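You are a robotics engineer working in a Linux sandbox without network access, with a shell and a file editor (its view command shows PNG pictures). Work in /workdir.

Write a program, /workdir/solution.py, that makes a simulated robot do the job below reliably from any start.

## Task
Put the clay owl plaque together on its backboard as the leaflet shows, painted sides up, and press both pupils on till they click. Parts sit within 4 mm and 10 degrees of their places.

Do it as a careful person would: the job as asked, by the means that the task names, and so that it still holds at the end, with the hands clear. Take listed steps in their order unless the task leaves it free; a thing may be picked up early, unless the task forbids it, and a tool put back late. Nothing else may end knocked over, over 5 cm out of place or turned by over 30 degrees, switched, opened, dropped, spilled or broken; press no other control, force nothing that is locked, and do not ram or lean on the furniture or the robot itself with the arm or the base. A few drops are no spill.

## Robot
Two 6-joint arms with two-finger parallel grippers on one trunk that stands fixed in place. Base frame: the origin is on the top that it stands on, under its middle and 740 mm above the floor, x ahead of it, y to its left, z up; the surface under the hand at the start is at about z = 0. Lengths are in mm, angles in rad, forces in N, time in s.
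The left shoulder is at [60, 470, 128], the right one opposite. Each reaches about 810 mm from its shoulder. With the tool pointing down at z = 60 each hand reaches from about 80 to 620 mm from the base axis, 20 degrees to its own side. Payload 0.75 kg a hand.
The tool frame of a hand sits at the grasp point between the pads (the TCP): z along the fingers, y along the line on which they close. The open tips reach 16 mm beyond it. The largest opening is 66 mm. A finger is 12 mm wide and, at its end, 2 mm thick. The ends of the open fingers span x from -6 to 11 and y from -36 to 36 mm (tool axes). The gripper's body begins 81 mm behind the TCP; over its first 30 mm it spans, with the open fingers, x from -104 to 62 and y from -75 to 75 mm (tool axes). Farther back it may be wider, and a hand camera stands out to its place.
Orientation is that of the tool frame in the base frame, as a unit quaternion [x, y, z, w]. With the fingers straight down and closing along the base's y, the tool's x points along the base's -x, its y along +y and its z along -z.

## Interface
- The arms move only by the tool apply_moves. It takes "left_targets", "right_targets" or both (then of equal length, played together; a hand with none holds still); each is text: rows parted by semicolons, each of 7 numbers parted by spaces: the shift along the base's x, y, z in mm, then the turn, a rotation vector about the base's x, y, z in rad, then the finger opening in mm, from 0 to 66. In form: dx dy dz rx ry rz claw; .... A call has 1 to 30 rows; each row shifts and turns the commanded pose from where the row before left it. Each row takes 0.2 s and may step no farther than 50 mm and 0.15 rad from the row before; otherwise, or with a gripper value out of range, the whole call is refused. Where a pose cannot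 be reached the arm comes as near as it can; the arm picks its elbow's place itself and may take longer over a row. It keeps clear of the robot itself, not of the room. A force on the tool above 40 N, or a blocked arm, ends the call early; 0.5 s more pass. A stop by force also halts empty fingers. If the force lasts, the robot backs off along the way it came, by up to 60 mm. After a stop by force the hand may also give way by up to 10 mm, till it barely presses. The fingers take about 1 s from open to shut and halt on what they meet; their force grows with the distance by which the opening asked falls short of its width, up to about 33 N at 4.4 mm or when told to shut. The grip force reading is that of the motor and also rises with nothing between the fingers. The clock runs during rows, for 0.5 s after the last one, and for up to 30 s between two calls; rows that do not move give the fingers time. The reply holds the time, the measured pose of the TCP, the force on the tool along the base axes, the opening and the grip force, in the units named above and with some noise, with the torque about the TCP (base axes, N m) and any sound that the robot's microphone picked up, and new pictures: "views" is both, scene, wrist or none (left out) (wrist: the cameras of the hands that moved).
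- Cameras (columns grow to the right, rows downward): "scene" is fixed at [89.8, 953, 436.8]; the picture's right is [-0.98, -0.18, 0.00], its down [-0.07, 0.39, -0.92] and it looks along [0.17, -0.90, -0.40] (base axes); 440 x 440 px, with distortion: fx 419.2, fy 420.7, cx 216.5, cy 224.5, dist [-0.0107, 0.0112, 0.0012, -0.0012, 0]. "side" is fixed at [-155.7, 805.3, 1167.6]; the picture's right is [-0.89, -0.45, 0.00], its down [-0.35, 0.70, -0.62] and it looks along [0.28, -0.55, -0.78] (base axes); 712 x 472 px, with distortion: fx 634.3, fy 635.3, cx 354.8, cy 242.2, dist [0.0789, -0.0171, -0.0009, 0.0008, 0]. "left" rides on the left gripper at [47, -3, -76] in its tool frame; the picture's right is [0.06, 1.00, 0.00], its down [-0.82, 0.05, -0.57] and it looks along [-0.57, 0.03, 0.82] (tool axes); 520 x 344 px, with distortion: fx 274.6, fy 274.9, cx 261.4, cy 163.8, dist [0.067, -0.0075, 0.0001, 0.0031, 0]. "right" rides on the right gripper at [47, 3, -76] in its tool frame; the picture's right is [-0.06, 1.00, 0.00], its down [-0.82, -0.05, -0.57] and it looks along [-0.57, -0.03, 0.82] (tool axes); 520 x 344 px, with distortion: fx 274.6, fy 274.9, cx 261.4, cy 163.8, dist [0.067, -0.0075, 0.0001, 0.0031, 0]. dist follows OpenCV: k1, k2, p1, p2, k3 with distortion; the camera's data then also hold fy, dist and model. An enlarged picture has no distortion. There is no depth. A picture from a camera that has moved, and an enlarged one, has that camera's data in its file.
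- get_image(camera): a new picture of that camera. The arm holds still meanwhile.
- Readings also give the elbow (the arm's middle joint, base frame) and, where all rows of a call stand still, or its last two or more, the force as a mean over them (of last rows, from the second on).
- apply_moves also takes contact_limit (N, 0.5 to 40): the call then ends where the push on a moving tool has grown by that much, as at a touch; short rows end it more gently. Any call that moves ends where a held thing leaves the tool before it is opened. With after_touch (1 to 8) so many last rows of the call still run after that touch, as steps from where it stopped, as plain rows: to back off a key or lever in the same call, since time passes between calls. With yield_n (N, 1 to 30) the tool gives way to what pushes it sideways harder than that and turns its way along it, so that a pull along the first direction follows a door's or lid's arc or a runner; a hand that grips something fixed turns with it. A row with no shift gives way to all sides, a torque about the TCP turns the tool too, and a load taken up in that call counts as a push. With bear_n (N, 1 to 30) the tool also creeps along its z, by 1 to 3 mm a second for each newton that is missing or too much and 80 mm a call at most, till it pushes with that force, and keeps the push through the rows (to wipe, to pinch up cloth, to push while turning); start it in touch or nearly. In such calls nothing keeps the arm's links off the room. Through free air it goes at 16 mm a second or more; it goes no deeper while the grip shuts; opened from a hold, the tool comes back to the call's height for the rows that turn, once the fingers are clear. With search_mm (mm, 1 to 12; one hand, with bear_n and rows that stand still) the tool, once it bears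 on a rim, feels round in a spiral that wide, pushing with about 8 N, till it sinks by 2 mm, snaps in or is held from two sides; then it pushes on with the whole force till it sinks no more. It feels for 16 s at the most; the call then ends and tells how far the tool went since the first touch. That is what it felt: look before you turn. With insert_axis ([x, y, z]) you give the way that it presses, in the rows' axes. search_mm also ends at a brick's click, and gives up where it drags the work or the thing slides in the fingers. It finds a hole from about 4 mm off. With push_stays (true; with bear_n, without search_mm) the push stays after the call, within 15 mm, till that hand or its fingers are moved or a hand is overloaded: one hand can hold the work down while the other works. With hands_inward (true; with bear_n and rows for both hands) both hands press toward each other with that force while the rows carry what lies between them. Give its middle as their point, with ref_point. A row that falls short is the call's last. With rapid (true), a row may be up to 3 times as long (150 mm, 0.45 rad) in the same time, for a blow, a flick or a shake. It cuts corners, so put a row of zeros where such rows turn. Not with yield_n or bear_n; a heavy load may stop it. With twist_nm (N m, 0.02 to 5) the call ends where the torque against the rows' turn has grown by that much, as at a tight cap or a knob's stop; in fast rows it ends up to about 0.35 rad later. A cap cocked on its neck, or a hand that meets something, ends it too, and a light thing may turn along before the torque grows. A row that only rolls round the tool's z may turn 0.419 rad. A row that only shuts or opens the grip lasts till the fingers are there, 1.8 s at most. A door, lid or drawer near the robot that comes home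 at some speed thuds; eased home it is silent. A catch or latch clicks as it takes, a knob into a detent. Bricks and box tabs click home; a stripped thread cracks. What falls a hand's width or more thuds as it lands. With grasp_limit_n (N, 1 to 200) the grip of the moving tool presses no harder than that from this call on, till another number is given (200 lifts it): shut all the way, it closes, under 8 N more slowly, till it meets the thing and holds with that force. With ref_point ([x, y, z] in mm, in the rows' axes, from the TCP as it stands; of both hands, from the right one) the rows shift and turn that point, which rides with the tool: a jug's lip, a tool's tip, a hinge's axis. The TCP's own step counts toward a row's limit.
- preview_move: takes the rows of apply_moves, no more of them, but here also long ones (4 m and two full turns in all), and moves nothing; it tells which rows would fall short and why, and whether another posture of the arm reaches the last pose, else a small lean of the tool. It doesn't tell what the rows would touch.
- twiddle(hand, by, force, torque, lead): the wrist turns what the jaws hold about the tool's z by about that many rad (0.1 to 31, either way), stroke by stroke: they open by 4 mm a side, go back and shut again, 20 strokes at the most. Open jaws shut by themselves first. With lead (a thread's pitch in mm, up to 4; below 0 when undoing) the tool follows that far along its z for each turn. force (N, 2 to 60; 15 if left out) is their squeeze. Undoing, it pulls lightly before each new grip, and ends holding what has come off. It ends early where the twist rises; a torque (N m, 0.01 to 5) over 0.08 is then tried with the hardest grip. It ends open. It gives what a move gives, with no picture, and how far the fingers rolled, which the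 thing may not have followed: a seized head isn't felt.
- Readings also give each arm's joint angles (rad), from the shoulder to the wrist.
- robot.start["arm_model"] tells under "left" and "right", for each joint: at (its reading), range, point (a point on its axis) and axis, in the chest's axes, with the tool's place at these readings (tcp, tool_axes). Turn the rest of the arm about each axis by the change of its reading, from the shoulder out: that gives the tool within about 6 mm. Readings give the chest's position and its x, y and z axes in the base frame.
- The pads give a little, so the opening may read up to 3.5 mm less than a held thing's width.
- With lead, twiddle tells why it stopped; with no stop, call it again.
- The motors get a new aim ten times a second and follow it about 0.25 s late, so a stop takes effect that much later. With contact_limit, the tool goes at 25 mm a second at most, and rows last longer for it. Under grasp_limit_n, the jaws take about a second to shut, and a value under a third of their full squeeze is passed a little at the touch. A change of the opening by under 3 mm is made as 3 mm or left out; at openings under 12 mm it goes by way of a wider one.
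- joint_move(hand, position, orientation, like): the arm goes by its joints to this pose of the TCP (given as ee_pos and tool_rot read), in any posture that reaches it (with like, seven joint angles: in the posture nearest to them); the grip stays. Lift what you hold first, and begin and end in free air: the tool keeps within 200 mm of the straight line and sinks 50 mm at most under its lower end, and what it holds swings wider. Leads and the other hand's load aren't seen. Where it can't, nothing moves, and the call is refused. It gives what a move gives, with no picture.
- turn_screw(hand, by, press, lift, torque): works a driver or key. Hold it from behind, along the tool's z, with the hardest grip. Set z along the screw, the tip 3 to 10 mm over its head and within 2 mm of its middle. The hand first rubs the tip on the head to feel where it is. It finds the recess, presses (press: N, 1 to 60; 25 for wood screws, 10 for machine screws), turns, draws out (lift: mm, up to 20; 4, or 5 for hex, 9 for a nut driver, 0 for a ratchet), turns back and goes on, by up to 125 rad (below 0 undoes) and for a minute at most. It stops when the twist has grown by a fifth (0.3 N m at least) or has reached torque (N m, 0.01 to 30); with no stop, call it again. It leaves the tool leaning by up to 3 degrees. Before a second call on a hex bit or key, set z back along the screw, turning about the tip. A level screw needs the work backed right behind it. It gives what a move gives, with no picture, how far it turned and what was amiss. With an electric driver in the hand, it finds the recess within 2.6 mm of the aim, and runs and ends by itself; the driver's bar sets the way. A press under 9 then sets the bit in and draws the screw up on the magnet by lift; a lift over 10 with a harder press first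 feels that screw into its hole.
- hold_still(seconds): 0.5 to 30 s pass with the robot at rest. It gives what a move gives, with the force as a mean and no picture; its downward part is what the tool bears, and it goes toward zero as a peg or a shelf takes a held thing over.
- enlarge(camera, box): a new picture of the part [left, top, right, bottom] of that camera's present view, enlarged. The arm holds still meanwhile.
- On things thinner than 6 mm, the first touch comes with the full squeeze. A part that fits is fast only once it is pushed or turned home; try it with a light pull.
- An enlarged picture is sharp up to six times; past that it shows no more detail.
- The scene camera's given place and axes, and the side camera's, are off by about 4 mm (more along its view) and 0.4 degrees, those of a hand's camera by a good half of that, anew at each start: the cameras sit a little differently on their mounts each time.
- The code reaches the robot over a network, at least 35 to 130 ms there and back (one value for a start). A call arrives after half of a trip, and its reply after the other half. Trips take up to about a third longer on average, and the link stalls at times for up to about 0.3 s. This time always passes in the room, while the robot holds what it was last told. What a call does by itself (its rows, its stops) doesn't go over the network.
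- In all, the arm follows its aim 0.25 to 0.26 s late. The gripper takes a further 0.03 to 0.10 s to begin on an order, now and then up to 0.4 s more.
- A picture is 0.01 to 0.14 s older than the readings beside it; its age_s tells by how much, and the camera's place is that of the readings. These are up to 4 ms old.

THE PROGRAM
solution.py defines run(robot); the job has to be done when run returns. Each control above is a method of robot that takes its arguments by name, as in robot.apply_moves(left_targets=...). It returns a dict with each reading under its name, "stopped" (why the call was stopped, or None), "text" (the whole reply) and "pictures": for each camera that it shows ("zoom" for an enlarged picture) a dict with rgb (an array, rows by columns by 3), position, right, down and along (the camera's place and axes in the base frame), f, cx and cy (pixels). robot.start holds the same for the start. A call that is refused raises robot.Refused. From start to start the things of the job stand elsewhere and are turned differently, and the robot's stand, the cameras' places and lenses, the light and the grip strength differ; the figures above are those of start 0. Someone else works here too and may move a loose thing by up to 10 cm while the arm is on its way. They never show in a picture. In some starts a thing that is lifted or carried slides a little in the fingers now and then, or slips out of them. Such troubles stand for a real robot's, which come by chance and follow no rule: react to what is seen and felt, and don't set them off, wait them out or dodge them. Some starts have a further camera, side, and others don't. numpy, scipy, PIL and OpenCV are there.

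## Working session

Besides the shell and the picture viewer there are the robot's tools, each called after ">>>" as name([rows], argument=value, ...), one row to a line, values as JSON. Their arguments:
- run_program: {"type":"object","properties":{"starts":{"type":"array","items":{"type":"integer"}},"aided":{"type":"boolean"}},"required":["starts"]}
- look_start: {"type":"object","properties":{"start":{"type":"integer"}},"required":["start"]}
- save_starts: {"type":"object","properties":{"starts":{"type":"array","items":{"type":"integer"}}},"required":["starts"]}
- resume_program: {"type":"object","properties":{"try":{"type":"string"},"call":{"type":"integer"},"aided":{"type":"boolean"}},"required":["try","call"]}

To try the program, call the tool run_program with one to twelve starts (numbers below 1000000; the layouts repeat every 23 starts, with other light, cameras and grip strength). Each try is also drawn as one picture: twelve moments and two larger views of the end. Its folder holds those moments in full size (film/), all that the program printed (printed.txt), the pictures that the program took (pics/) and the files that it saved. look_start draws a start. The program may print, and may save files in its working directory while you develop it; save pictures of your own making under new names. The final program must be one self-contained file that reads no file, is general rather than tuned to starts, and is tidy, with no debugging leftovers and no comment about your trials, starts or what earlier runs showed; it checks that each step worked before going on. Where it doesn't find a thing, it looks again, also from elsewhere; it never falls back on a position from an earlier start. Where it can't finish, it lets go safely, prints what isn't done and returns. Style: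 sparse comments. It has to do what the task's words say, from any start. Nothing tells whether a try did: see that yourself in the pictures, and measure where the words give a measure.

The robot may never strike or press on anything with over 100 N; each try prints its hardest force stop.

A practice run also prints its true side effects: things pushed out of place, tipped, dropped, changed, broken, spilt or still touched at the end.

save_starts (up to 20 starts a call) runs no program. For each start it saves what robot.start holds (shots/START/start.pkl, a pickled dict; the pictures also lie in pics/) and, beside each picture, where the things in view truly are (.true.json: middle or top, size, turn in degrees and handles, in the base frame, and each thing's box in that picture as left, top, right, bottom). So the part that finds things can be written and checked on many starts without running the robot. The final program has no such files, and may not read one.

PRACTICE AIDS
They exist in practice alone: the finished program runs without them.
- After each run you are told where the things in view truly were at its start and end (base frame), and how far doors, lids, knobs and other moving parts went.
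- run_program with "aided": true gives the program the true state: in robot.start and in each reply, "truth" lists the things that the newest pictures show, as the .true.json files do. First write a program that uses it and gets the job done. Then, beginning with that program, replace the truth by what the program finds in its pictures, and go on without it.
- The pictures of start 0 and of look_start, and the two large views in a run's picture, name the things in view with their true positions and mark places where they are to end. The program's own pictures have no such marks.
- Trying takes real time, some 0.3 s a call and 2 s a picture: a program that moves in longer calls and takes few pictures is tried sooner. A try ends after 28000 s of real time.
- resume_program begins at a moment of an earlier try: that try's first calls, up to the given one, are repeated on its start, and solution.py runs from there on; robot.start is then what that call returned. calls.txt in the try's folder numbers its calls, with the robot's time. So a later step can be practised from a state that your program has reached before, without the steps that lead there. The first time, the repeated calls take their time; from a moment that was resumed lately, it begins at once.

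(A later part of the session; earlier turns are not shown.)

```bash
cd /workdir && cat src/a_geo.py src/b_model.py src/c_vision.py
```

```text
import collections
import copy
import functools
import itertools

import cv2
import numpy as np
from scipy.ndimage import gaussian_filter1d
from scipy.spatial import ConvexHull
from scipy.spatial.transform import Rotation

PI = np.pi
DEG = PI / 180
UP = np.array([0.0, 0.0, 1.0])
norm = np.linalg.norm


# ---------------------------------------------------------------- poses

def rot(vector):
    return cv2.Rodrigues(np.asarray(vector, float))[0]


def rotvec(R):
    return Rotation.from_matrix(R[:3, :3]).as_rotvec()


def rot_z(a):
    c, s = np.cos(a), np.sin(a)
    return np.array([[c, -s, 0], [s, c, 0], [0, 0, 1.0]])


def rot_y(a):
    c, s = np.cos(a), np.sin(a)
    return np.array([[c, 0, s], [0, 1.0, 0], [-s, 0, c]])


def pose(p=(0, 0, 0), R=np.eye(3)):
    T = np.eye(4)
    T[:3, :3], T[:3, 3] = R, p
    return T


def flat(x, y, yaw=0.0, z=0.0):
    return pose((x, y, z), rot_z(yaw))


def inv(T):
    return pose(-T[:3, :3].T @ T[:3, 3], T[:3, :3].T)


def apply(T, points):
    return np.asarray(points, float) @ T[:3, :3].T + T[:3, 3]


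def nudged(T, step):
    """T shifted by step[:3] and turned about its own origin by step[3:], in the outer axes."""
    return pose(T[:3, 3] + step[:3], rot(step[3:]) @ T[:3, :3])


def between(A, B):
    return np.r_[B[:3, 3] - A[:3, 3], rotvec(B[:3, :3] @ A[:3, :3].T)]


def raised(T, dz):
    return pose(dz * UP) @ T


def yaw_of(T):
    return np.arctan2(T[1, 0] - T[0, 1], T[0, 0] + T[1, 1])


def lean_of(T):
    return np.arccos(np.clip(T[2, 2], -1, 1))


def wrap(a):
    return (a + PI) % (2 * PI) - PI


def unit(v):
    return v / np.maximum(norm(v, axis=-1, keepdims=True), 1e-9)


def spread(shift, height, lean, yaw):
    """Standard deviations of a pose, from mm and degrees."""
    return np.array([shift, shift, height, lean * DEG, lean * DEG, yaw * DEG])


# ---------------------------------------------------------------- models

class Model:
    """A rigid thing made of convex parts: (corners, colour, brightness of the side faces)."""

    def __init__(self, parts, step=1.0, cut=-np.inf):
        self.parts, samples, first = [], [], 0
        for corners, colour, shade in parts:
            hull = ConvexHull(corners)
            middle = (corners.min(0) + corners.max(0)) / 2
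            planes = np.unique(hull.equations.round(6), axis=0)
            self.parts.append((planes, middle, norm(corners - middle, axis=1).max(), np.array(colour, float), shade))
            normals = hull.equations[:, :3]
            for f, k in zip(*np.nonzero(hull.neighbors > np.arange(len(normals))[:, None])):
                g = hull.neighbors[f, k]
                a, b = np.delete(hull.simplices[f], k)
                if normals[f] @ normals[g] < 0.99999 and corners[[a, b], 2].max() > cut:
                    n = max(1, round(norm(corners[a] - corners[b]) / step))
                    samples += [(first + a, first + b, (i + 0.5) / n, *normals[f], *normals[g]) for i in range(n)]
            first += len(corners)
        samples = np.array(samples)
        self.corners = np.vstack([p[0] for p in parts])
        self.ends, self.along = samples[:, :2].astype(int), samples[:, 2:3]
        a, b = self.corners[self.ends.T]
        self.points, self.tangents = a + self.along * (b - a), unit(b - a)
        self.faces = samples[:, 3:6], samples[:, 6:9]
        self.sharp = np.sum(self.faces[0] * self.faces[1], 1) < 0.5
        self.middle = (self.corners.min(0) + self.corners.max(0)) / 2
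        self.radius = norm(self.corners - self.middle, axis=1).max()
        self.convex = [p[0] for p in parts]


def rim(x, y, r, z, n=None):
    n = n or (1 if r == 0 else 8 if r < 1.2 else 16 if r < 4.3 else 32)
    a = np.arange(n) * 2 * PI / n
    return np.c_[x + r * np.cos(a), y + r * np.sin(a), np.full(n, float(z))]


def slab(circles, colour, top=10.0, bottom=0.0, shade=0.5, n=None):
    """The upright prism round some circles (x, y, radius)."""
    return np.vstack([rim(*c, z, n) for c in circles for z in (bottom, top)]), colour, shade


def both_sides(circles):
    return [(s * x, y, r) for x, y, r in circles for s in ((1, -1) if x else (1,))]


def mirrored(parts):
    return [(corners * (-1, 1, 1), colour, shade) for corners, colour, shade in parts]


# ---------------------------------------------------------------- seeing

def tone(rgb):
    """Colour as brightness (at half weight) and two hues; a camera's gain and cast only shift these."""
    r, g, b = np.moveaxis(np.log(np.asarray(rgb, np.float32) + 8), -1, 0)
    return np.stack([(r + 2 * g + b) / 8, r - g, 0.7 * (b - g)], -1)


def lookup(image, uv):
    uv = np.asarray(uv, np.float32)
    grid = uv.reshape(len(uv), -1, 2)
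    values = cv2.remap(image, grid[..., 0], grid[..., 1], cv2.INTER_LINEAR, borderMode=cv2.BORDER_REPLICATE)
    return values.reshape(uv.shape[:-1] + image.shape[2:])


class Picture:
    """T is the camera's pose in the room, lens its pose on the tool."""

    def __init__(self, data):
        self.rgb = np.asarray(data["rgb"], np.float32)
        self.size = np.array(self.rgb.shape[1::-1])
        self.f = np.array([data["f"], data.get("fy", data["f"])], float)
        self.centre = np.array([data["cx"], data["cy"]], float)
        self.dist = np.array(data.get("dist", [0] * 5), float)
        u, _, v = np.linalg.svd(np.array([data["right"], data["down"], data["along"]], float).T)
        self.T, self.lens = pose(data["position"], u @ v), np.eye(4)
        self.tones = tone(cv2.GaussianBlur(self.rgb, (0, 0), 0.7))

    def pixels(self, local):
        xy = np.clip(local[..., :2] / np.maximum(local[..., 2:], 1e-3), -1.6, 1.6)
        x, y = xy[..., 0], xy[..., 1]
        r2 = x * x + y * y
        k1, k2, p1, p2, _ = self.dist
        g = 1 + r2 * (k1 + r2 * k2)
        bent = np.stack([x * g + 2 * p1 * x * y + p2 * (r2 + 2 * x * x),
                         y * g + p1 * (r2 + 2 * y * y) + 2 * p2 * x * y], -1)
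        return bent * self.f + self.centre

    def rays(self, uv):
        d = np.concatenate([(uv - self.centre) / self.f, np.ones(uv.shape[:-1] + (1,))], -1)
        for _ in range(4):
            d[..., :2] -= 0.92 * (self.pixels(d) - uv) / self.f
        return unit(d)

    def holds(self, uv, margin=0):
        return np.all((uv >= margin) & (uv <= self.size - 1 - margin), -1)

    def cover(self, bodies):
        """The pixels that these bodies take up."""
        mask = np.zeros(self.size[::-1], np.uint8)
        for body in bodies:
            for corners in body.model.convex:
                X = apply(body.local(self), corners)
                if X[:, 2].min() > 1:
                    uv = X[:, :2] / X[:, 2:] * self.f + self.centre if body.carried else self.pixels(X)
                    cv2.fillConvexPoly(mask, cv2.convexHull(uv.round().astype(np.int32)), 1)
        return mask


class Body:
    """A model at a pose, in the tool's frame if carried.

    A fit moves it by its own spread and, through its basis, with the unknowns that all bodies share.
    """

    def __init__(self, model, T, own=None, basis=None, carried=False, measured=True):
        self.model, self.T, self.own, self.basis = model, T, own, basis
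        self.carried, self.measured = carried, measured
        self.edges, self.support = 0, 0.0

    def local(self, picture):
        return inv(picture.lens if self.carried else picture.T) @ self.T

    def seen(self, support=0.6, edges=25):
        return self.support >= support and self.edges >= edges


def cast(bodies, picture, rays):
    """Distance, body index (-1 for the table) and colour of what the camera's rays meet first."""
    down = rays @ picture.T[2, :3]
    depth = np.where(down < -1e-3, -picture.T[2, 3] / np.minimum(down, -1e-3), 1e6) + 20
    owner = np.full(len(rays), -1)
    colour = np.tile(np.array(TABLE, float), (len(rays), 1))

    def near(directions, middle, radius):
        distance = norm(middle)
        if distance <= radius:
            return np.arange(len(directions))
        return np.nonzero(directions @ middle > np.sqrt(distance ** 2 - radius ** 2))[0]

    for index, body in enumerate(bodies):
        L = body.local(picture)
        some = near(rays, apply(L, body.model.middle), body.model.radius)
        if not len(some):
            continue
        origin, directions = inv(L)[:3, 3], rays[some] @ L[:3, :3]
        for planes, middle, radius, paint, shade in body.model.parts:
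            few = near(directions, middle - origin, radius)
            if not len(few):
                continue
            slope = directions[few] @ planes[:, :3].T + 1e-12
            t = -(planes[:, :3] @ origin + planes[:, 3]) / slope
            entering = np.where(slope < 0, t, -1e9)
            enter, leave = entering.max(1), np.where(slope > 0, t, 1e9).min(1)
            hit = (enter < leave) & (enter > 0) & (enter < depth[some[few]] - 1e-3)
            ids = some[few[hit]]
            depth[ids], owner[ids] = enter[hit], index
            colour[ids] = paint * np.where(planes[entering[hit].argmax(1), 2:3] > 0.7, 1.0, shade)
    return depth, owner, colour


class Edges:
    """The bodies' edges that a picture should show, and where it does show them."""

    def __init__(self, picture, bodies):
        self.picture, self.bodies = picture, bodies
        rows = [np.zeros((0, 7))]
        for index, body in enumerate(bodies):
            if body.measured:
                m, L = body.model, body.local(picture)
                sight = inv(L)[:3, 3] - m.points
                front = [np.sum(sight * n, 1) > 0 for n in m.faces]
                ids = np.nonzero((front[0] != front[1]) | (front[0] & m.sharp))[0]
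                X = apply(L, m.points[ids])
                uv = picture.pixels(X)
                tangent = picture.pixels(X + 0.1 * m.tangents[ids] @ L[:3, :3].T) - uv
                good = np.nonzero(picture.holds(uv, 5) & (X[:, 2] > 20) & (norm(tangent, axis=1) > 0.02))[0]
                cell = max(2.5, norm(tangent[good], axis=1).sum() / 60)
                good = good[np.unique((uv[good] // cell) @ (1, 4096), return_index=True)[1]]
                rows.append(np.c_[np.full(len(good), index), ids[good], uv[good],
                                  unit(tangent[good]) @ [[0, 1], [-1, 0]], norm(X[good], axis=1)])
        rows = np.vstack(rows)
        offsets = np.array([-2.6, -0.6, 0, 0.6, 2.6, 0, 0]) + np.outer(7 * picture.f[0] / rows[:, 6], [0] * 5 + [-1, 1])
        rays = picture.rays(rows[:, None, 2:4] + offsets[..., None] * rows[:, None, 4:6])
        depth, owner, colour = cast(bodies, picture, rays.reshape(-1, 3))
        depth, owner, colour = depth.reshape(-1, 7), owner.reshape(-1, 7), colour.reshape(-1, 7, 3)
        level = np.c_[depth, rows[:, 6]] * (rays @ picture.T[2, :3])[:, [0, 1, 2, 3, 4, 5, 6, 2]]
        fixed = np.array([not b.carried for b in bodies] + [False])
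        for near, far in (([0, 1], 5), ([3, 4], 6)):
            crevice = fixed[owner[:, far]] & (level[:, near].mean(1) < level[:, [far, 7]].min(1) - 3)
            colour[np.ix_(crevice, near)] *= 0.35
        owner, shades = owner[:, :5], tone(colour)
        contrast = shades[:, 3] - shades[:, 1]
        blind = np.array([b.carried and not b.measured for b in bodies] + [False])
        keep = ((depth[:, 2] > rows[:, 6] - 0.4) & (norm(contrast, axis=1) > 0.09) & ~blind[owner].any(1)
                & (norm(shades[:, [0, 4]] - shades[:, [1, 3]], axis=2).max(1) < 0.04)
                & (owner[:, [1, 3]] == rows[:, :1]).any(1))
        rows = rows[keep]
        self.body, self.sample = rows[:, :2].astype(int).T
        self.uv, self.normal, self.contrast = rows[:, 2:4], rows[:, 4:6], contrast[keep]
        self.points = np.array([bodies[b].model.points[s] for b, s in zip(self.body, self.sample)]).reshape(-1, 3)
        self.target, self.found = self.uv.copy(), np.zeros(len(rows), bool)
        self.shadowed = ~fixed[self.body]  # in the hand's shadow either side may be the brighter
        self.strong = norm(self.contrast * (1 - np.outer(self.shadowed, (0.5, 0, 0))), axis=1) > 0.2

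    def response(self, ids, uv):
        across = 1.6 * self.normal[ids, None]
        step = lookup(self.picture.tones, uv + across) - lookup(self.picture.tones, uv - across)
        contrast = self.contrast[ids, None]
        along = np.sum(step * contrast, -1) / np.sum(contrast ** 2, -1)
        size = norm(step, axis=-1)
        along *= np.clip(along * norm(contrast, axis=-1) / (size + 0.01), 0, 1) ** 2
        either_way = 0.5 * np.tanh(size / np.maximum(0.15, 0.55 * norm(contrast, axis=-1)))
        return np.maximum(along, self.shadowed[ids, None] * either_way)

    def best_shift(self, ids, reach):
        """The shift in the picture that lays these edges best on the picture's."""
        if len(ids) < 10:
            return np.zeros(2)
        ids = ids[::len(ids) // 300 + 1]
        steps = np.arange(-reach, reach + 0.1, 2.0)
        shifts = np.stack(np.meshgrid(steps, steps), -1).reshape(-1, 2)
        score = np.clip(self.response(ids, self.uv[ids, None] + shifts), 0, 0.7).mean(0)
        score = cv2.GaussianBlur(score.reshape(len(steps), -1), (0, 0), 0.8).ravel()
        return shifts[np.argmax(score * (1 - 0.1 * np.sum(shifts ** 2, 1) / reach ** 2))]

    def search(self, reach, shift):
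        if not len(self.uv):
            return
        ids = np.arange(len(self.uv))
        steps = np.arange(-reach - 0.5, reach + 0.6, 0.5)
        start, normal = (self.uv + shift)[:, None], self.normal[:, None]
        sideways = [k * normal @ [[0, 1], [-1, 0]] for k in (-1, 0, 1)]
        r = gaussian_filter1d(sum(self.response(ids, start + steps[:, None] * normal + s) for s in sideways) / 3, 1, 1)
        peak = (r[:, 1:-1] >= r[:, :-2]) & (r[:, 1:-1] > r[:, 2:]) & (r[:, 1:-1] > 0.22)
        score = peak * np.minimum(r[:, 1:-1], 0.8) * np.exp(-0.7 * (steps[1:-1] / reach) ** 2)
        start = start + steps[1 + score.argmax(1), None, None] * normal
        fine = np.arange(-3.5, 3.6, 0.5)
        line = sum(lookup(self.picture.rgb, start + fine[:, None] * normal + s) for s in sideways)
        weights = (line[:, 11] - line[:, 3]) / (line[:, 11] + line[:, 3] + 60)
        slope = gaussian_filter1d(np.sum(line * weights[:, None], -1), 1.4, 1, order=1, mode="nearest")
        k = 4 + slope[:, 4:11].argmax(1)
        a, b, c = (slope[ids, k + j] for j in (-1, 0, 1))
        offset = fine[k] + 0.25 * (a - c) / np.minimum(a - 2 * b + c, -1e-6)
        offset += 0.37 * np.clip(self.contrast[:, 0], -0.5, 0.5)  # the brighter side bleeds over
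        self.found = (score.max(1) > 0) & (b >= a) & (b >= c)
        self.target = start[:, 0] + np.clip(offset, -2, 2)[:, None] * self.normal

    def misfit(self):
        """Distances in pixels from the found edges, their gradients and the points, in the camera's frame."""
        frames = np.array([b.local(self.picture) for b in self.bodies])[self.body]
        X = np.einsum("nij,nj->ni", frames[:, :3, :3], self.points) + frames[:, :3, 3]
        gradient = self.normal * self.picture.f / X[:, 2:]
        gradient = np.c_[gradient, -np.sum(gradient * X[:, :2], 1) / X[:, 2]]
        return np.sum((self.picture.pixels(X) - self.target) * self.normal, 1), gradient, X


def fit(picture, eye, bodies, doubt, reaches=(6, 3, 2.5), sweep=0):
    """Moves the eye (the tool that bears the camera) and the bodies till their edges lie on the picture's.

    doubt is the covariance of the shared unknowns; their correction and new covariance are returned.
    """
    n, private = len(doubt), [b for b in bodies if b.own is not None]
    prior = np.diag(np.concatenate([np.ones(n)] + [b.own ** -2.0 for b in private]))
    prior[:n, :n] = np.linalg.inv(doubt)
    first, moves = {}, {}
    for b in [eye] + bodies:
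        first[b], moves[b] = b.T, np.zeros((6, len(prior)))
        if b.basis is not None:
            moves[b][:, :n] = b.basis
    for i, b in enumerate(private):
        moves[b][:, n + 6 * i:n + 6 * i + 6] = np.eye(6)
    x = np.zeros(len(prior))
    picture.T = eye.T @ picture.lens
    for reach in reaches:
        edges = Edges(picture, bodies)
        shift = np.zeros((len(edges.uv), 2))
        if sweep:
            group = np.array([i if b.basis is None else -1 for i, b in enumerate(bodies)])[edges.body]
            for g in np.unique(group):
                shift[group == g] = edges.best_shift(np.nonzero(group == g)[0], sweep)
        edges.search(reach, shift)
        for width in ([sweep] if sweep else []) + [reach / k for k in (1, 2, 3, 4, 5)]:
            r, gradient, X = edges.misfit()
            J = np.zeros((len(r), len(x)))
            for index in np.unique(edges.body):
                body, ids = bodies[index], edges.body == index
                camera = picture.lens if body.carried else picture.T
                g, P = gradient[ids] @ camera[:3, :3].T, apply(camera, X[ids])
                for b, sign in ((body, 1),) if body.carried else ((body, 1), (eye, -1)):
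                    J[ids] += sign * np.c_[g, np.cross(P - b.T[:3, 3], g)] @ moves[b]
            crowd = 1 + np.bincount(edges.body)[edges.body] / 100
            weight = edges.found / (1 + (r / width) ** 2) ** 2 / max(0.6, width) ** 2 / crowd
            H = prior + J.T @ (J * weight[:, None])
            x -= np.linalg.solve(H, prior @ x + J.T @ (weight * r))
            for b in first:
                b.T = nudged(first[b], moves[b] @ x)
            picture.T = eye.T @ picture.lens
        sweep = 0
    r, _, X = edges.misfit()
    for index, b in enumerate(bodies):
        close = edges.found & (abs(r) < np.maximum(1.0, (b.basis is not None) * 0.65 * picture.f[0] / X[:, 2]))
        clear = (edges.body == index) & (close | edges.strong)
        b.edges = clear.sum()
        b.support = close[clear].sum() / max(b.edges, 1)
    return x[:n], np.linalg.inv(H)[:n, :n]
```

```bash
cd /workdir && cat src/d_shapes.py src/e_arm.py
```

```text
# ---------------------------------------------------------------- the plaque and the fingers

TABLE, WOOD, BLACK = (92, 108, 90), (140, 122, 97), (35, 35, 35)


def peg(x, y, foot, top, r=3.0):
    rims = ((r, foot + 0.02), (r, top - 2.2), (0.53 * r, top))
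    return np.vstack([rim(x, y, radius, z, 16) for radius, z in rims]), WOOD, 0.62


def holes(points, colour, r=3.58):
    return [slab([(x, y, r)], np.array(colour) / 4 + 4, 10.02, 8, 1.0, 16) for x, y in points]


def oval(x, y, yaw, length, width, colour, top=10.0):
    outline = apply(flat(x, y, yaw), rim(0, 0, 1, 0, 20) * (length, width, 0))
    return np.vstack([outline, outline + top * UP]), colour, 0.5


class Kind:
    """A shape with its origin between its holes. A grip is (x, y, line of closing, width[, extra cost])."""

    def __init__(self, name, parts, sockets=(), grips=(), round_=False):
        self.name, self.model, self.grips, self.round = name, Model(parts), grips, round_
        self.sockets = np.array([(x, y, 0.0) for x, y in sockets])
        self.colour, self.top = parts[0][1], parts[0][0][:, 2].max()
        self.outlines = [c[:, :2] for c, colour, _ in parts if np.array_equal(colour, self.colour)]
        self.centre = (np.vstack(self.outlines).min(0) + np.vstack(self.outlines).max(0)) / 2
        self.span = norm(np.vstack(self.outlines) - self.centre, axis=1).max()
        self.area = self.stencil(0.0, 1.0).sum()
        inside = self.stencil(0.0, 2.5)
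        spots = (np.argwhere(inside > 0.99)[:, ::-1] - len(inside) // 2) * 2.5 + self.centre
        self.sole = np.c_[spots, np.zeros(len(spots))]

    def stencil(self, yaw, cell):
        half = int((self.span + 8) / cell) + 1
        mask = np.zeros((8 * half + 4, 8 * half + 4), np.uint8)
        for outline in self.outlines:
            points = (outline - self.centre) @ rot_z(yaw)[:2, :2].T * 4 / cell + 4 * half + 1.5
            cv2.fillConvexPoly(mask, cv2.convexHull(points.round().astype(np.int32)), 1)
        return cv2.resize(mask.astype(np.float32), None, fx=0.25, fy=0.25, interpolation=cv2.INTER_AREA)


PAIR, EYES = [(0, 9.5), (0, -9.5)], [(24, 0), (-24, 0)]


def wing(size, side, length, colour, grip):
    tips = [(13.13, 6.85 - length), (-0.06, 12.59 - length), (-13.25, 19.84 - length)]
    y = tips[2][1]
    outline = np.vstack([rim(0, 1.42, 20.1, 0)[8:17, :2], rim(17.81, 19.35, 2.17, 0)[:5, :2], [(19.98, y), (-20.1, y)]])
    parts = [slab([(*p, 0) for p in outline], colour)]
    parts += [slab([(*tip, 6.85), (tip[0], y + 2, 6.85)], colour) for tip in tips] + holes(PAIR, colour)
    grips = [(0, at, 0, 40, abs(at - grip) / 5) for at in (grip, 2, grip - 15) if at > y + 3]
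    return Kind(f"{size} {side} wing", parts if side == "left" else mirrored(parts), PAIR, grips)


def breast(size, length, colour, grip):
    y = 12.63 - length
    parts = [slab(both_sides([(25.83, 19.32, 2.21), (28.04, y, 0)]), colour)]
    parts += [slab([(*tip, 9.62)], colour) for tip in ((18.42, y), (-18.42, y), (0, y - 3))]
    grips = [(0, at, 0, 56, abs(at - grip) / 3) for at in (grip, grip + 14, grip - 14) if at > y + 3]
    grips += [(0, (21.5 - length) / 2, PI / 2, 21.5 + length, 3)] if length < 35 else []
    return Kind(f"{size} breast piece", parts + holes(PAIR, colour), PAIR, grips)


def head(colour=(88, 56, 44)):
    ear = [slab([(64.8, 39.28, 2.62), (37.85, 27.96, 0), (60.5, -11.8, 0)], colour)]
    parts = [slab(both_sides([(39.28, -7.35, 22.9), (49.85, 27.96, 0)]), colour)] + ear + mirrored(ear)
    return Kind("head", parts + holes(EYES, colour), EYES, [(x, -1.1, PI / 2, 58.2) for x in (-24, -16, 16, 24)])


def face(colour=(185, 172, 150)):
    parts = [slab([(*eye, 25.03)], colour, n=48) for eye in EYES]
    parts += [slab(both_sides([(0, -30.06, 2.24), (11.85, -16.04, 0), (0, 9.57, 2.24)]), colour)]
    parts += holes(EYES, colour) + [peg(0, y, 10, 19, 2.53) for y in (-12, -22)]
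    return Kind("face", parts, EYES, [(x, 0, a * DEG, 50) for x, _ in EYES for a in (75, 90, 105)])


def branch(colour=(100, 78, 62), leaf=(62, 115, 55)):
    spine = [(-77.8, 1.9, 13.07), (-39.7, -1.07, 13.07), (30.7, 0, 13.07), (78, 2.95, 13.05)]
    sockets = [(58, 0), (-58, 0)]
    parts = [slab(spine[i:i + 2], colour) for i in range(3)]
    parts += [oval(-71.5, 17.75, 2.13, 13.1, 6.5, leaf, 9.8), oval(73.9, 20.06, 0.94, 13.1, 6.5, leaf, 9.8)]
    parts += holes(sockets, colour, 3.45) + [peg(x, 3.8, 10, 19, 2.53) for x in (-23.5, -11.5, 11.5, 23.5)]
    return Kind("branch", parts, sockets, [(x, x / 66 - 0.47, PI / 2 + 0.015, 26.1, abs(x) / 3) for x in (0, -22, 22)])


def foot(colour=(165, 112, 35)):
    sockets = [(6, 0), (-6, 0)]
    parts = [slab(both_sides([(8.4, 2.4, 4.14), (12.54, -4.95, 0)]), colour)]
    parts += [oval(x, -7.03, PI / 2, 9.05, 4.48, colour) for x in (-8.2, 0, 8.2)]
    return Kind("foot", parts + holes(sockets, colour, 2.97), sockets, [(0, -2.5, 0, 25.2), (0, -4.77, PI / 2, 22.6, 6)])


def beak(colour=(170, 88, 35)):
    corners = both_sides([(0, 12.45, 1.69), (6.31, 2.15, 1.69), (4.5, -7.85, 1.69), (0, -14.65, 1.69)])
    return Kind("beak", [slab(corners, colour, 13, n=16)], [(0, 5), (0, -5)], [(0, 1.2, 0, 16), (0, -1.1, PI / 2, 30.5, 15)])


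def ring(colour=(185, 155, 40)):
    parts = [slab([(0, 0, 14.92)], colour)] + holes([(0, 0)], colour)
    return Kind("eye ring", parts, [(0, 0)], [(0, 0, 0, 29.8)], True)


def pupil(colour=(30, 30, 29)):
    dome = np.vstack([rim(0, 0, r, z, 32) for r, z in ((8.5, 0), (8.5, 8), (7.8, 9.45), (5.3, 11.3), (2.5, 12.5))])
    return Kind("pupil", [(dome, colour, 1.0)], [(0, 0)], [(0, 0, 0, 17)], True)


BODY_Y, EYE_Y, BRANCH_Y = 23.74, 79.29, -102.74
DECK, BODY_PEGS, EYE_PEGS, BRANCH_PEGS = 14.0, 44.0, 52.0, 24.4


def backboard(colour=(120, 142, 152)):
    parts = [slab(both_sides([(70.87, y, 25.63) for y in (105.87, -105.87)]), colour, DECK, -30, n=16)]
    parts += [peg(x, BODY_Y + y, DECK, BODY_PEGS) for x in (-52, 0, 52) for _, y in PAIR]
    parts += [peg(x, EYE_Y, DECK, EYE_PEGS) for x, _ in EYES]
    parts += [peg(x, BRANCH_Y, DECK, BRANCH_PEGS) for x in (58, -58)]
    return Kind("backboard", parts)


class Seat:
    """Where a piece belongs on the board, how high the pegs for it stand, and which other piece bears them."""

    def __init__(self, kind, x, y, layer, tips, host=None):
        self.kind, self.T, self.tips, self.host = kind, flat(x, y, 0, DECK + 10 * layer), tips, host
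        self.piece, self.snaps = None, kind.name == "pupil"


def leaflet_steps():
    def layer(n, size, wing_size, breast_size):
        return [Seat(wing(size, "left", *wing_size), -52, BODY_Y, n, BODY_PEGS),
                Seat(wing(size, "right", *wing_size), 52, BODY_Y, n, BODY_PEGS),
                Seat(breast(size, *breast_size), 0, BODY_Y, n, BODY_PEGS)]

    feet, rings, pupils = foot(), ring(), pupil()
    perch, mask = Seat(branch(), 0, BRANCH_Y, 0, BRANCH_PEGS), Seat(face(), 0, EYE_Y, 1, EYE_PEGS)
    return [layer(0, "long", (88.25, (88, 58, 46), -22), (107.07, (180, 145, 88), -28)),
            [perch, Seat(head(), 0, EYE_Y, 0, EYE_PEGS)],
            layer(1, "medium", (58.23, (130, 74, 48), -12), (69.15, (195, 172, 125), -15)),
            [Seat(feet, x, BRANCH_Y + 3.8, 1, DECK + 19, perch) for x in (-17.5, 17.5)] + [mask],
            layer(2, "short", (30.3, (175, 110, 50), -4.5), (31.06, (195, 186, 168), -3)),
            [Seat(beak(), 0, EYE_Y - 17, 2, DECK + 29, mask)]
            + [Seat(rings, x, EYE_Y, 2, EYE_PEGS) for x, _ in EYES],
            [Seat(pupils, x, EYE_Y, 3, EYE_PEGS) for x, _ in EYES]]


TIP = np.array([4.35, 0, 16.0])


def blade(z, margin=0.0):
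    """The corners of a cut through the finger on the +y side, at no opening."""
    k = (16 - z) / 25.06
    corners = np.array([(-0.69, -0.15), (9.38, -0.15), (9.38, 1.15), (-0.69, 1.15)])
    corners += k * np.array([(-8.56, 2.27), (5.32, 2.95), (4.94, 11.32), (-8.56, 11.32)])
    return np.c_[corners + margin * np.array([(-1, -1), (1, -1), (1, 1), (-1, 1)]), np.full(4, z + margin)]


def finger_models():
    knuckle = [(25 + x, y, z - 51) for x, z, _ in rim(0, 0, 7, 0, 12) for y in (6, 26)]
    knuckle += [(x, y, -70) for x in (-10, 20) for y in (5, 28)]
    root = [(x, y, -72) for x in (-26, 10) for y in (5, 26)]
    parts = [(np.vstack([blade(16, 0.4), blade(-40, 0.4), root]), BLACK, 1.0), (np.array(knuckle), BLACK, 1.0)]
    return [Model([(c * (1, side, 1), *look) for c, *look in parts], 50) for side in (1, -1)]


def fingertips(opening):
    corners = np.vstack([blade(16), blade(-9)]) + (0, opening / 2, 0)
    return Model([(corners * (1, side, 1), BLACK, 1.0) for side in (1, -1)], 0.5, cut=-9)


@functools.cache
def hand_points(opening):
    """Points on the fingers and on the gripper's body, in the tool's frame."""
    cuts = [blade(z) for z in (*range(16, 3, -1), *range(2, -30, -3), -36, -45)]
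    side = np.array([a + t * (b - a) for c in cuts for a, b in (c[:2], c[2:]) for t in np.linspace(0, 1, 7)])
    side[:, 1] += opening / 2
    body = [(x, y, z) for x in np.linspace(-104, 62, 7) for y in np.linspace(-75, 75, 5) for z in (-81, -111)
            if x > -60 or abs(y) < 40]
    body += [(x, y, z) for x in (-140, -110, 55) for y in (-35, 0, 35) for z in (-110, -145, -185)]
    return np.vstack([side, side * (1, -1, 1)]), np.array(body, float)


# ---------------------------------------------------------------- the arms

UPPER, BEND, FORE, WRIST = 305.9, 0.1974, 300.0, 199.7
LIMITS = np.array([[-2.9, -1.7, 0.62, -2.9, 0.3, -2.9], [2.9, 1.12, 3.0, 2.9, 2.1, 2.9]])
DOWN = pose(R=np.diag([-1.0, 1, -1]))
WIDE = 66.0
STIFFNESS = 118e3  # of a joint, N mm / rad

# The robot keeps these balls (x, y, z, radius) round its hands off these posts (x, y, radius, height) of its stand.
BALLS = np.array([(-77, 0, -107, 46), (24, 0, -86, 46)]
                 + [ball for s in (1, -1) for ball in ((-2, 57 * s, -90, 42), (1, 37 * s, -34, 42))])
POSTS = np.array([(0, 0, 31, 65), (-13, 0, 0, 400)]
                 + [(60, y, *size) for y in (470, -470) for size in ((97, 73), (9, 220))])


def aimed(x, y, z, heading, tilt=0.0):
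    """The tool pointing down, its camera looking toward heading and its fingers leaning that way by tilt."""
    return flat(x, y, heading, z) @ pose(R=rot_y(-tilt)) @ DOWN


def heading_of(T):
    return np.arctan2(-T[0, 1], T[1, 1])


def blend(A, B, t, turn=0.0):
    """The pose at the share t of the way from A to B, turning about the vertical by turn."""
    rest = rotvec(rot_z(-turn) @ B[:3, :3] @ A[:3, :3].T)
    return pose(A[:3, 3] + t * (B[:3, 3] - A[:3, 3]), rot_z(t * turn) @ rot(t * rest) @ A[:3, :3])


class Halted(Exception):
    """A move was cut short."""


class Arm:
    """One arm. It learns how far its readings are off (errors) and how far its joints trail their aim (lag)."""

    def __init__(self, robot, side):
        self.robot, self.side = robot, side
        self.sign = 1 if side == "left" else -1
        self.shoulder = np.array([60, 470 * self.sign, 128.0])
        self.errors, self.lag = np.zeros(9), np.zeros(6)
        self.play = np.array([-0.025, 0.0])  # the shoulder's lag as it lifts and as it lowers
        self.slack = 0.0  # where the first joint's aim stands within its play
        self.claw, self.held, self.free_push, self.clicks, self.parked = WIDE, None, 5.0, 0, False
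        self.note(robot.start)
        self.aim, self.synced = self.reading, False
        self.lens = inv(self.reading) @ Picture(robot.start["pictures"][side]).T
        self.table_tone, self.last_look, self.calibrated = None, self.q, False

    def forward(self, q):
        base = rot_z(q[0])
        fore = base @ rot_y(q[1] + q[2])
        R = fore @ rot_z(q[3]) @ rot_y(q[4]) @ rot_z(q[5])
        return pose(self.shoulder + UPPER * (base @ rot_y(q[1] + BEND))[:, 2] + FORE * fore[:, 2] + WRIST * R[:, 2], R)

    def joints(self, T):
        w = T[:3, 3] - WRIST * T[:3, 2] - self.shoulder
        d, base, lean = norm(w), np.arctan2(w[1], w[0]), np.arctan2(np.hypot(w[0], w[1]), w[2])
        upper = lean - np.arccos(min(1, (UPPER ** 2 + d * d - FORE ** 2) / (2 * UPPER * d)))
        fore = lean + np.arccos(np.clip((FORE ** 2 + d * d - UPPER ** 2) / (2 * FORE * d), -1, 1))
        M = (rot_z(base) @ rot_y(fore)).T @ T[:3, :3]
        return np.array([base, upper - BEND, fore - upper + BEND, np.arctan2(M[1, 2], M[0, 2]),
                         np.arccos(np.clip(M[2, 2], -1, 1)), np.arctan2(M[2, 1], -M[2, 0])])

    def jacobian(self):
        T = self.forward(self.q)
        return np.array([between(T, self.forward(self.q + step)) for step in np.eye(6) * 1e-5]).T * 1e5

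    @property
    def tool(self):
        return pose(self.errors[6:]) @ self.forward(self.q + self.errors[:6])

    def needed(self, T):
        """The joint readings at which the tool is truly at T."""
        return self.joints(pose(-self.errors[6:]) @ T) - self.errors[:6]

    def leeway(self, q):
        """How far the hand is from the robot's own stand."""
        middles = apply(self.forward(q), BALLS[:, :3])[:, None]
        beside, above = norm(middles[..., :2] - POSTS[:, :2], axis=2) - POSTS[:, 2], middles[..., 2] - POSTS[:, 3]
        return (np.hypot(np.maximum(beside, 0), np.maximum(above, 0)) - BALLS[:, 3:]).min()

    def strain(self, T, wall):
        """How far the arm would be past its limits, in its stand, or with its elbow in the wall on the right."""
        q = self.needed(T)
        elbow = self.shoulder[1] + (rot_z(q[0]) @ rot_y(q[1]) @ (-20, 0, 300))[1] - 25 * abs(np.cos(q[0]))
        return (np.maximum(0, np.maximum(LIMITS[0] - q, q - LIMITS[1])).sum()
                + (max(0, 2 - self.leeway(q)) + max(0, wall + 3 - elbow)) / 300)

    def note(self, reply):
        turn = Rotation.from_quat(reply[self.side + "_tool_rot"]).as_matrix()
        self.reading = pose(reply[self.side + "_ee_pos"], turn)
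        self.q, self.opening = self.joints(self.reading), reply[self.side + "_grip_width"]
        self.push = reply.get(self.side + "_mean force", reply[self.side + "_contact_force"])[2]
        self.clicks += any(sound in str(reply.get("heard")) for sound in ("snap", "click"))
        self.reply = reply

    def picture(self):
        self.send([self.aim], views="wrist")
        picture = Picture(self.reply["pictures"][self.side])
        picture.lens, picture.T = self.lens, self.tool @ self.lens
        return picture

    def send(self, aims, **options):
        rows = []
        for aim in aims:
            step = between(self.aim, aim)
            n = int(max(norm(step[:3]) / 48, norm(step[3:]) / 0.148)) + 1
            rows += [" ".join(f"{v:.6f}" for v in (*step / n, self.claw))] * n
            self.aim = aim
        for i in range(0, len(rows), 30):
            reply = self.robot.apply_moves(**{self.side + "_targets": ";".join(rows[i:i + 30])}, **options)
            self.note(reply)
            if reply["stopped"] or "out of reach" in reply["text"]:
                self.aim, self.synced = self.reading, False
                raise Halted(reply["stopped"] or "out of reach")

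    def sync(self):
        """Sets the aim to a known pose; only in free air."""
        if not self.synced:
            aim = self.forward(self.q + self.lag + np.eye(6)[1] * self.play.mean())
            try:
                self.note(self.robot.joint_move(hand=self.side, position=aim[:3, 3].tolist(),
                                                orientation=Rotation.from_matrix(aim[:3, :3]).as_quat().tolist()))
                self.aim, self.synced = aim, True
            except self.robot.Refused:
                pass

    def grip(self, opening):
        self.claw = float(np.clip(opening, 0, WIDE))
        self.send([self.aim] * 2)

    def leg(self, A, B, pace=32.0):
        """Poses from A to B, one a row, turning the way that the last joint can."""
        change = self.needed(B) - self.needed(A)
        turn = change[0] - change[5] + wrap(heading_of(B) - heading_of(A) - change[0] + change[5])
        lean = norm(rotvec(rot_z(-turn) @ B[:3, :3] @ A[:3, :3].T))
        n = int(max(norm(B[:3, 3] - A[:3, 3]) / pace, np.hypot(turn, lean) / 0.125)) + 3
        speeds = np.minimum(np.minimum(np.arange(1, n + 1), np.arange(n, 0, -1)), 3)
        return [blend(A, B, t, turn) for t in np.cumsum(speeds) / speeds.sum()]

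    def follow(self, start, poses, lead):
        """Aims the joints by lead ahead of the poses, the shoulder across its play wherever it turns back."""
        angle, aims, run, before, twist = start[1], [], 0.0, self.q[0], self.joints(self.aim)[0]
        for T in poses:
            goal = self.needed(T)
            change = goal[1] - angle
            if abs(change) > 0.003:
                lead[1] = max(lead[1], self.play[1]) if change > 0 else min(lead[1], self.play[0])
                angle, run = goal[1], change + run * (change * run > 0)
            aims.append(self.forward(goal + lead))
        self.send(aims + aims[-1:] * 2)
        self.slack = np.clip(self.slack + self.joints(self.aim)[0] - twist - self.q[0] + before, -0.002, 0.002)
        return run

    def learn(self, run, sunk):
        lag = self.joints(self.aim) - self.q
        if sunk > 4:
            self.free_push = self.push
        if abs(run) > 0.008:
            self.play[int(run > 0)] += 0.6 * np.clip(lag[1] - self.play[int(run > 0)], -0.02, 0.02)
            self.play[int(run < 0)] = self.play[int(run > 0)] - np.sign(run) * max(np.diff(self.play)[0], 0.015)
        self.lag += 0.25 * (np.clip(lag, -0.03, 0.03) - self.lag) * (1, 0, 1, 1, 1, 1)

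    def glide(self, poses):
        lead = self.lag + np.eye(6)[1] * np.clip(self.joints(self.aim)[1] - self.q[1], *self.play)
        self.learn(self.follow(self.q, poses, lead), poses[-min(4, len(poses))][2, 3] - poses[-1][2, 3])

    def nudge(self, step):
        """Moves the aim by as much as moves the tool by this step."""
        n, start = int(norm(step[:3]) / 6) + 1, self.tool
        poses = [nudged(start, step * (i + 1) / n) for i in range(n)]
        lead, swing = self.joints(self.aim) - self.q, self.needed(poses[-1])[0] - self.q[0]
        lead[0] += 0.002 * np.sign(swing) * (abs(swing) > 0.0008) - self.slack
        self.follow(self.q, poses, lead)

    def bear(self, force):
        """Sets the aim deeper such that the soft joints push straight down by this much more."""
        self.send([self.forward(self.joints(self.aim) - force * self.jacobian()[2] / STIFFNESS)] * 3)

    def wipe(self, way, force):
        """Bears on what is under the fingertips and takes them along a way."""
        n = int(norm(way) / 5) + 1
        self.send([self.aim] * 8 + [pose(way * (i + 1) / n) @ self.aim for i in range(n)], bear_n=force)
        self.aim, self.synced = self.reading, False

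    def steer(self, target):
        """One correcting move in free air; what is within the joints' scatter is left."""
        miss, angle, height = between(self.tool, target), self.q[1], self.tool[2, 3]
        self.nudge(miss - np.clip(miss, -spread(0.1, 0.1, 0.25, 0.1), spread(0.1, 0.1, 0.25, 0.1)))
        self.learn(self.q[1] - angle, height - self.tool[2, 3])
```

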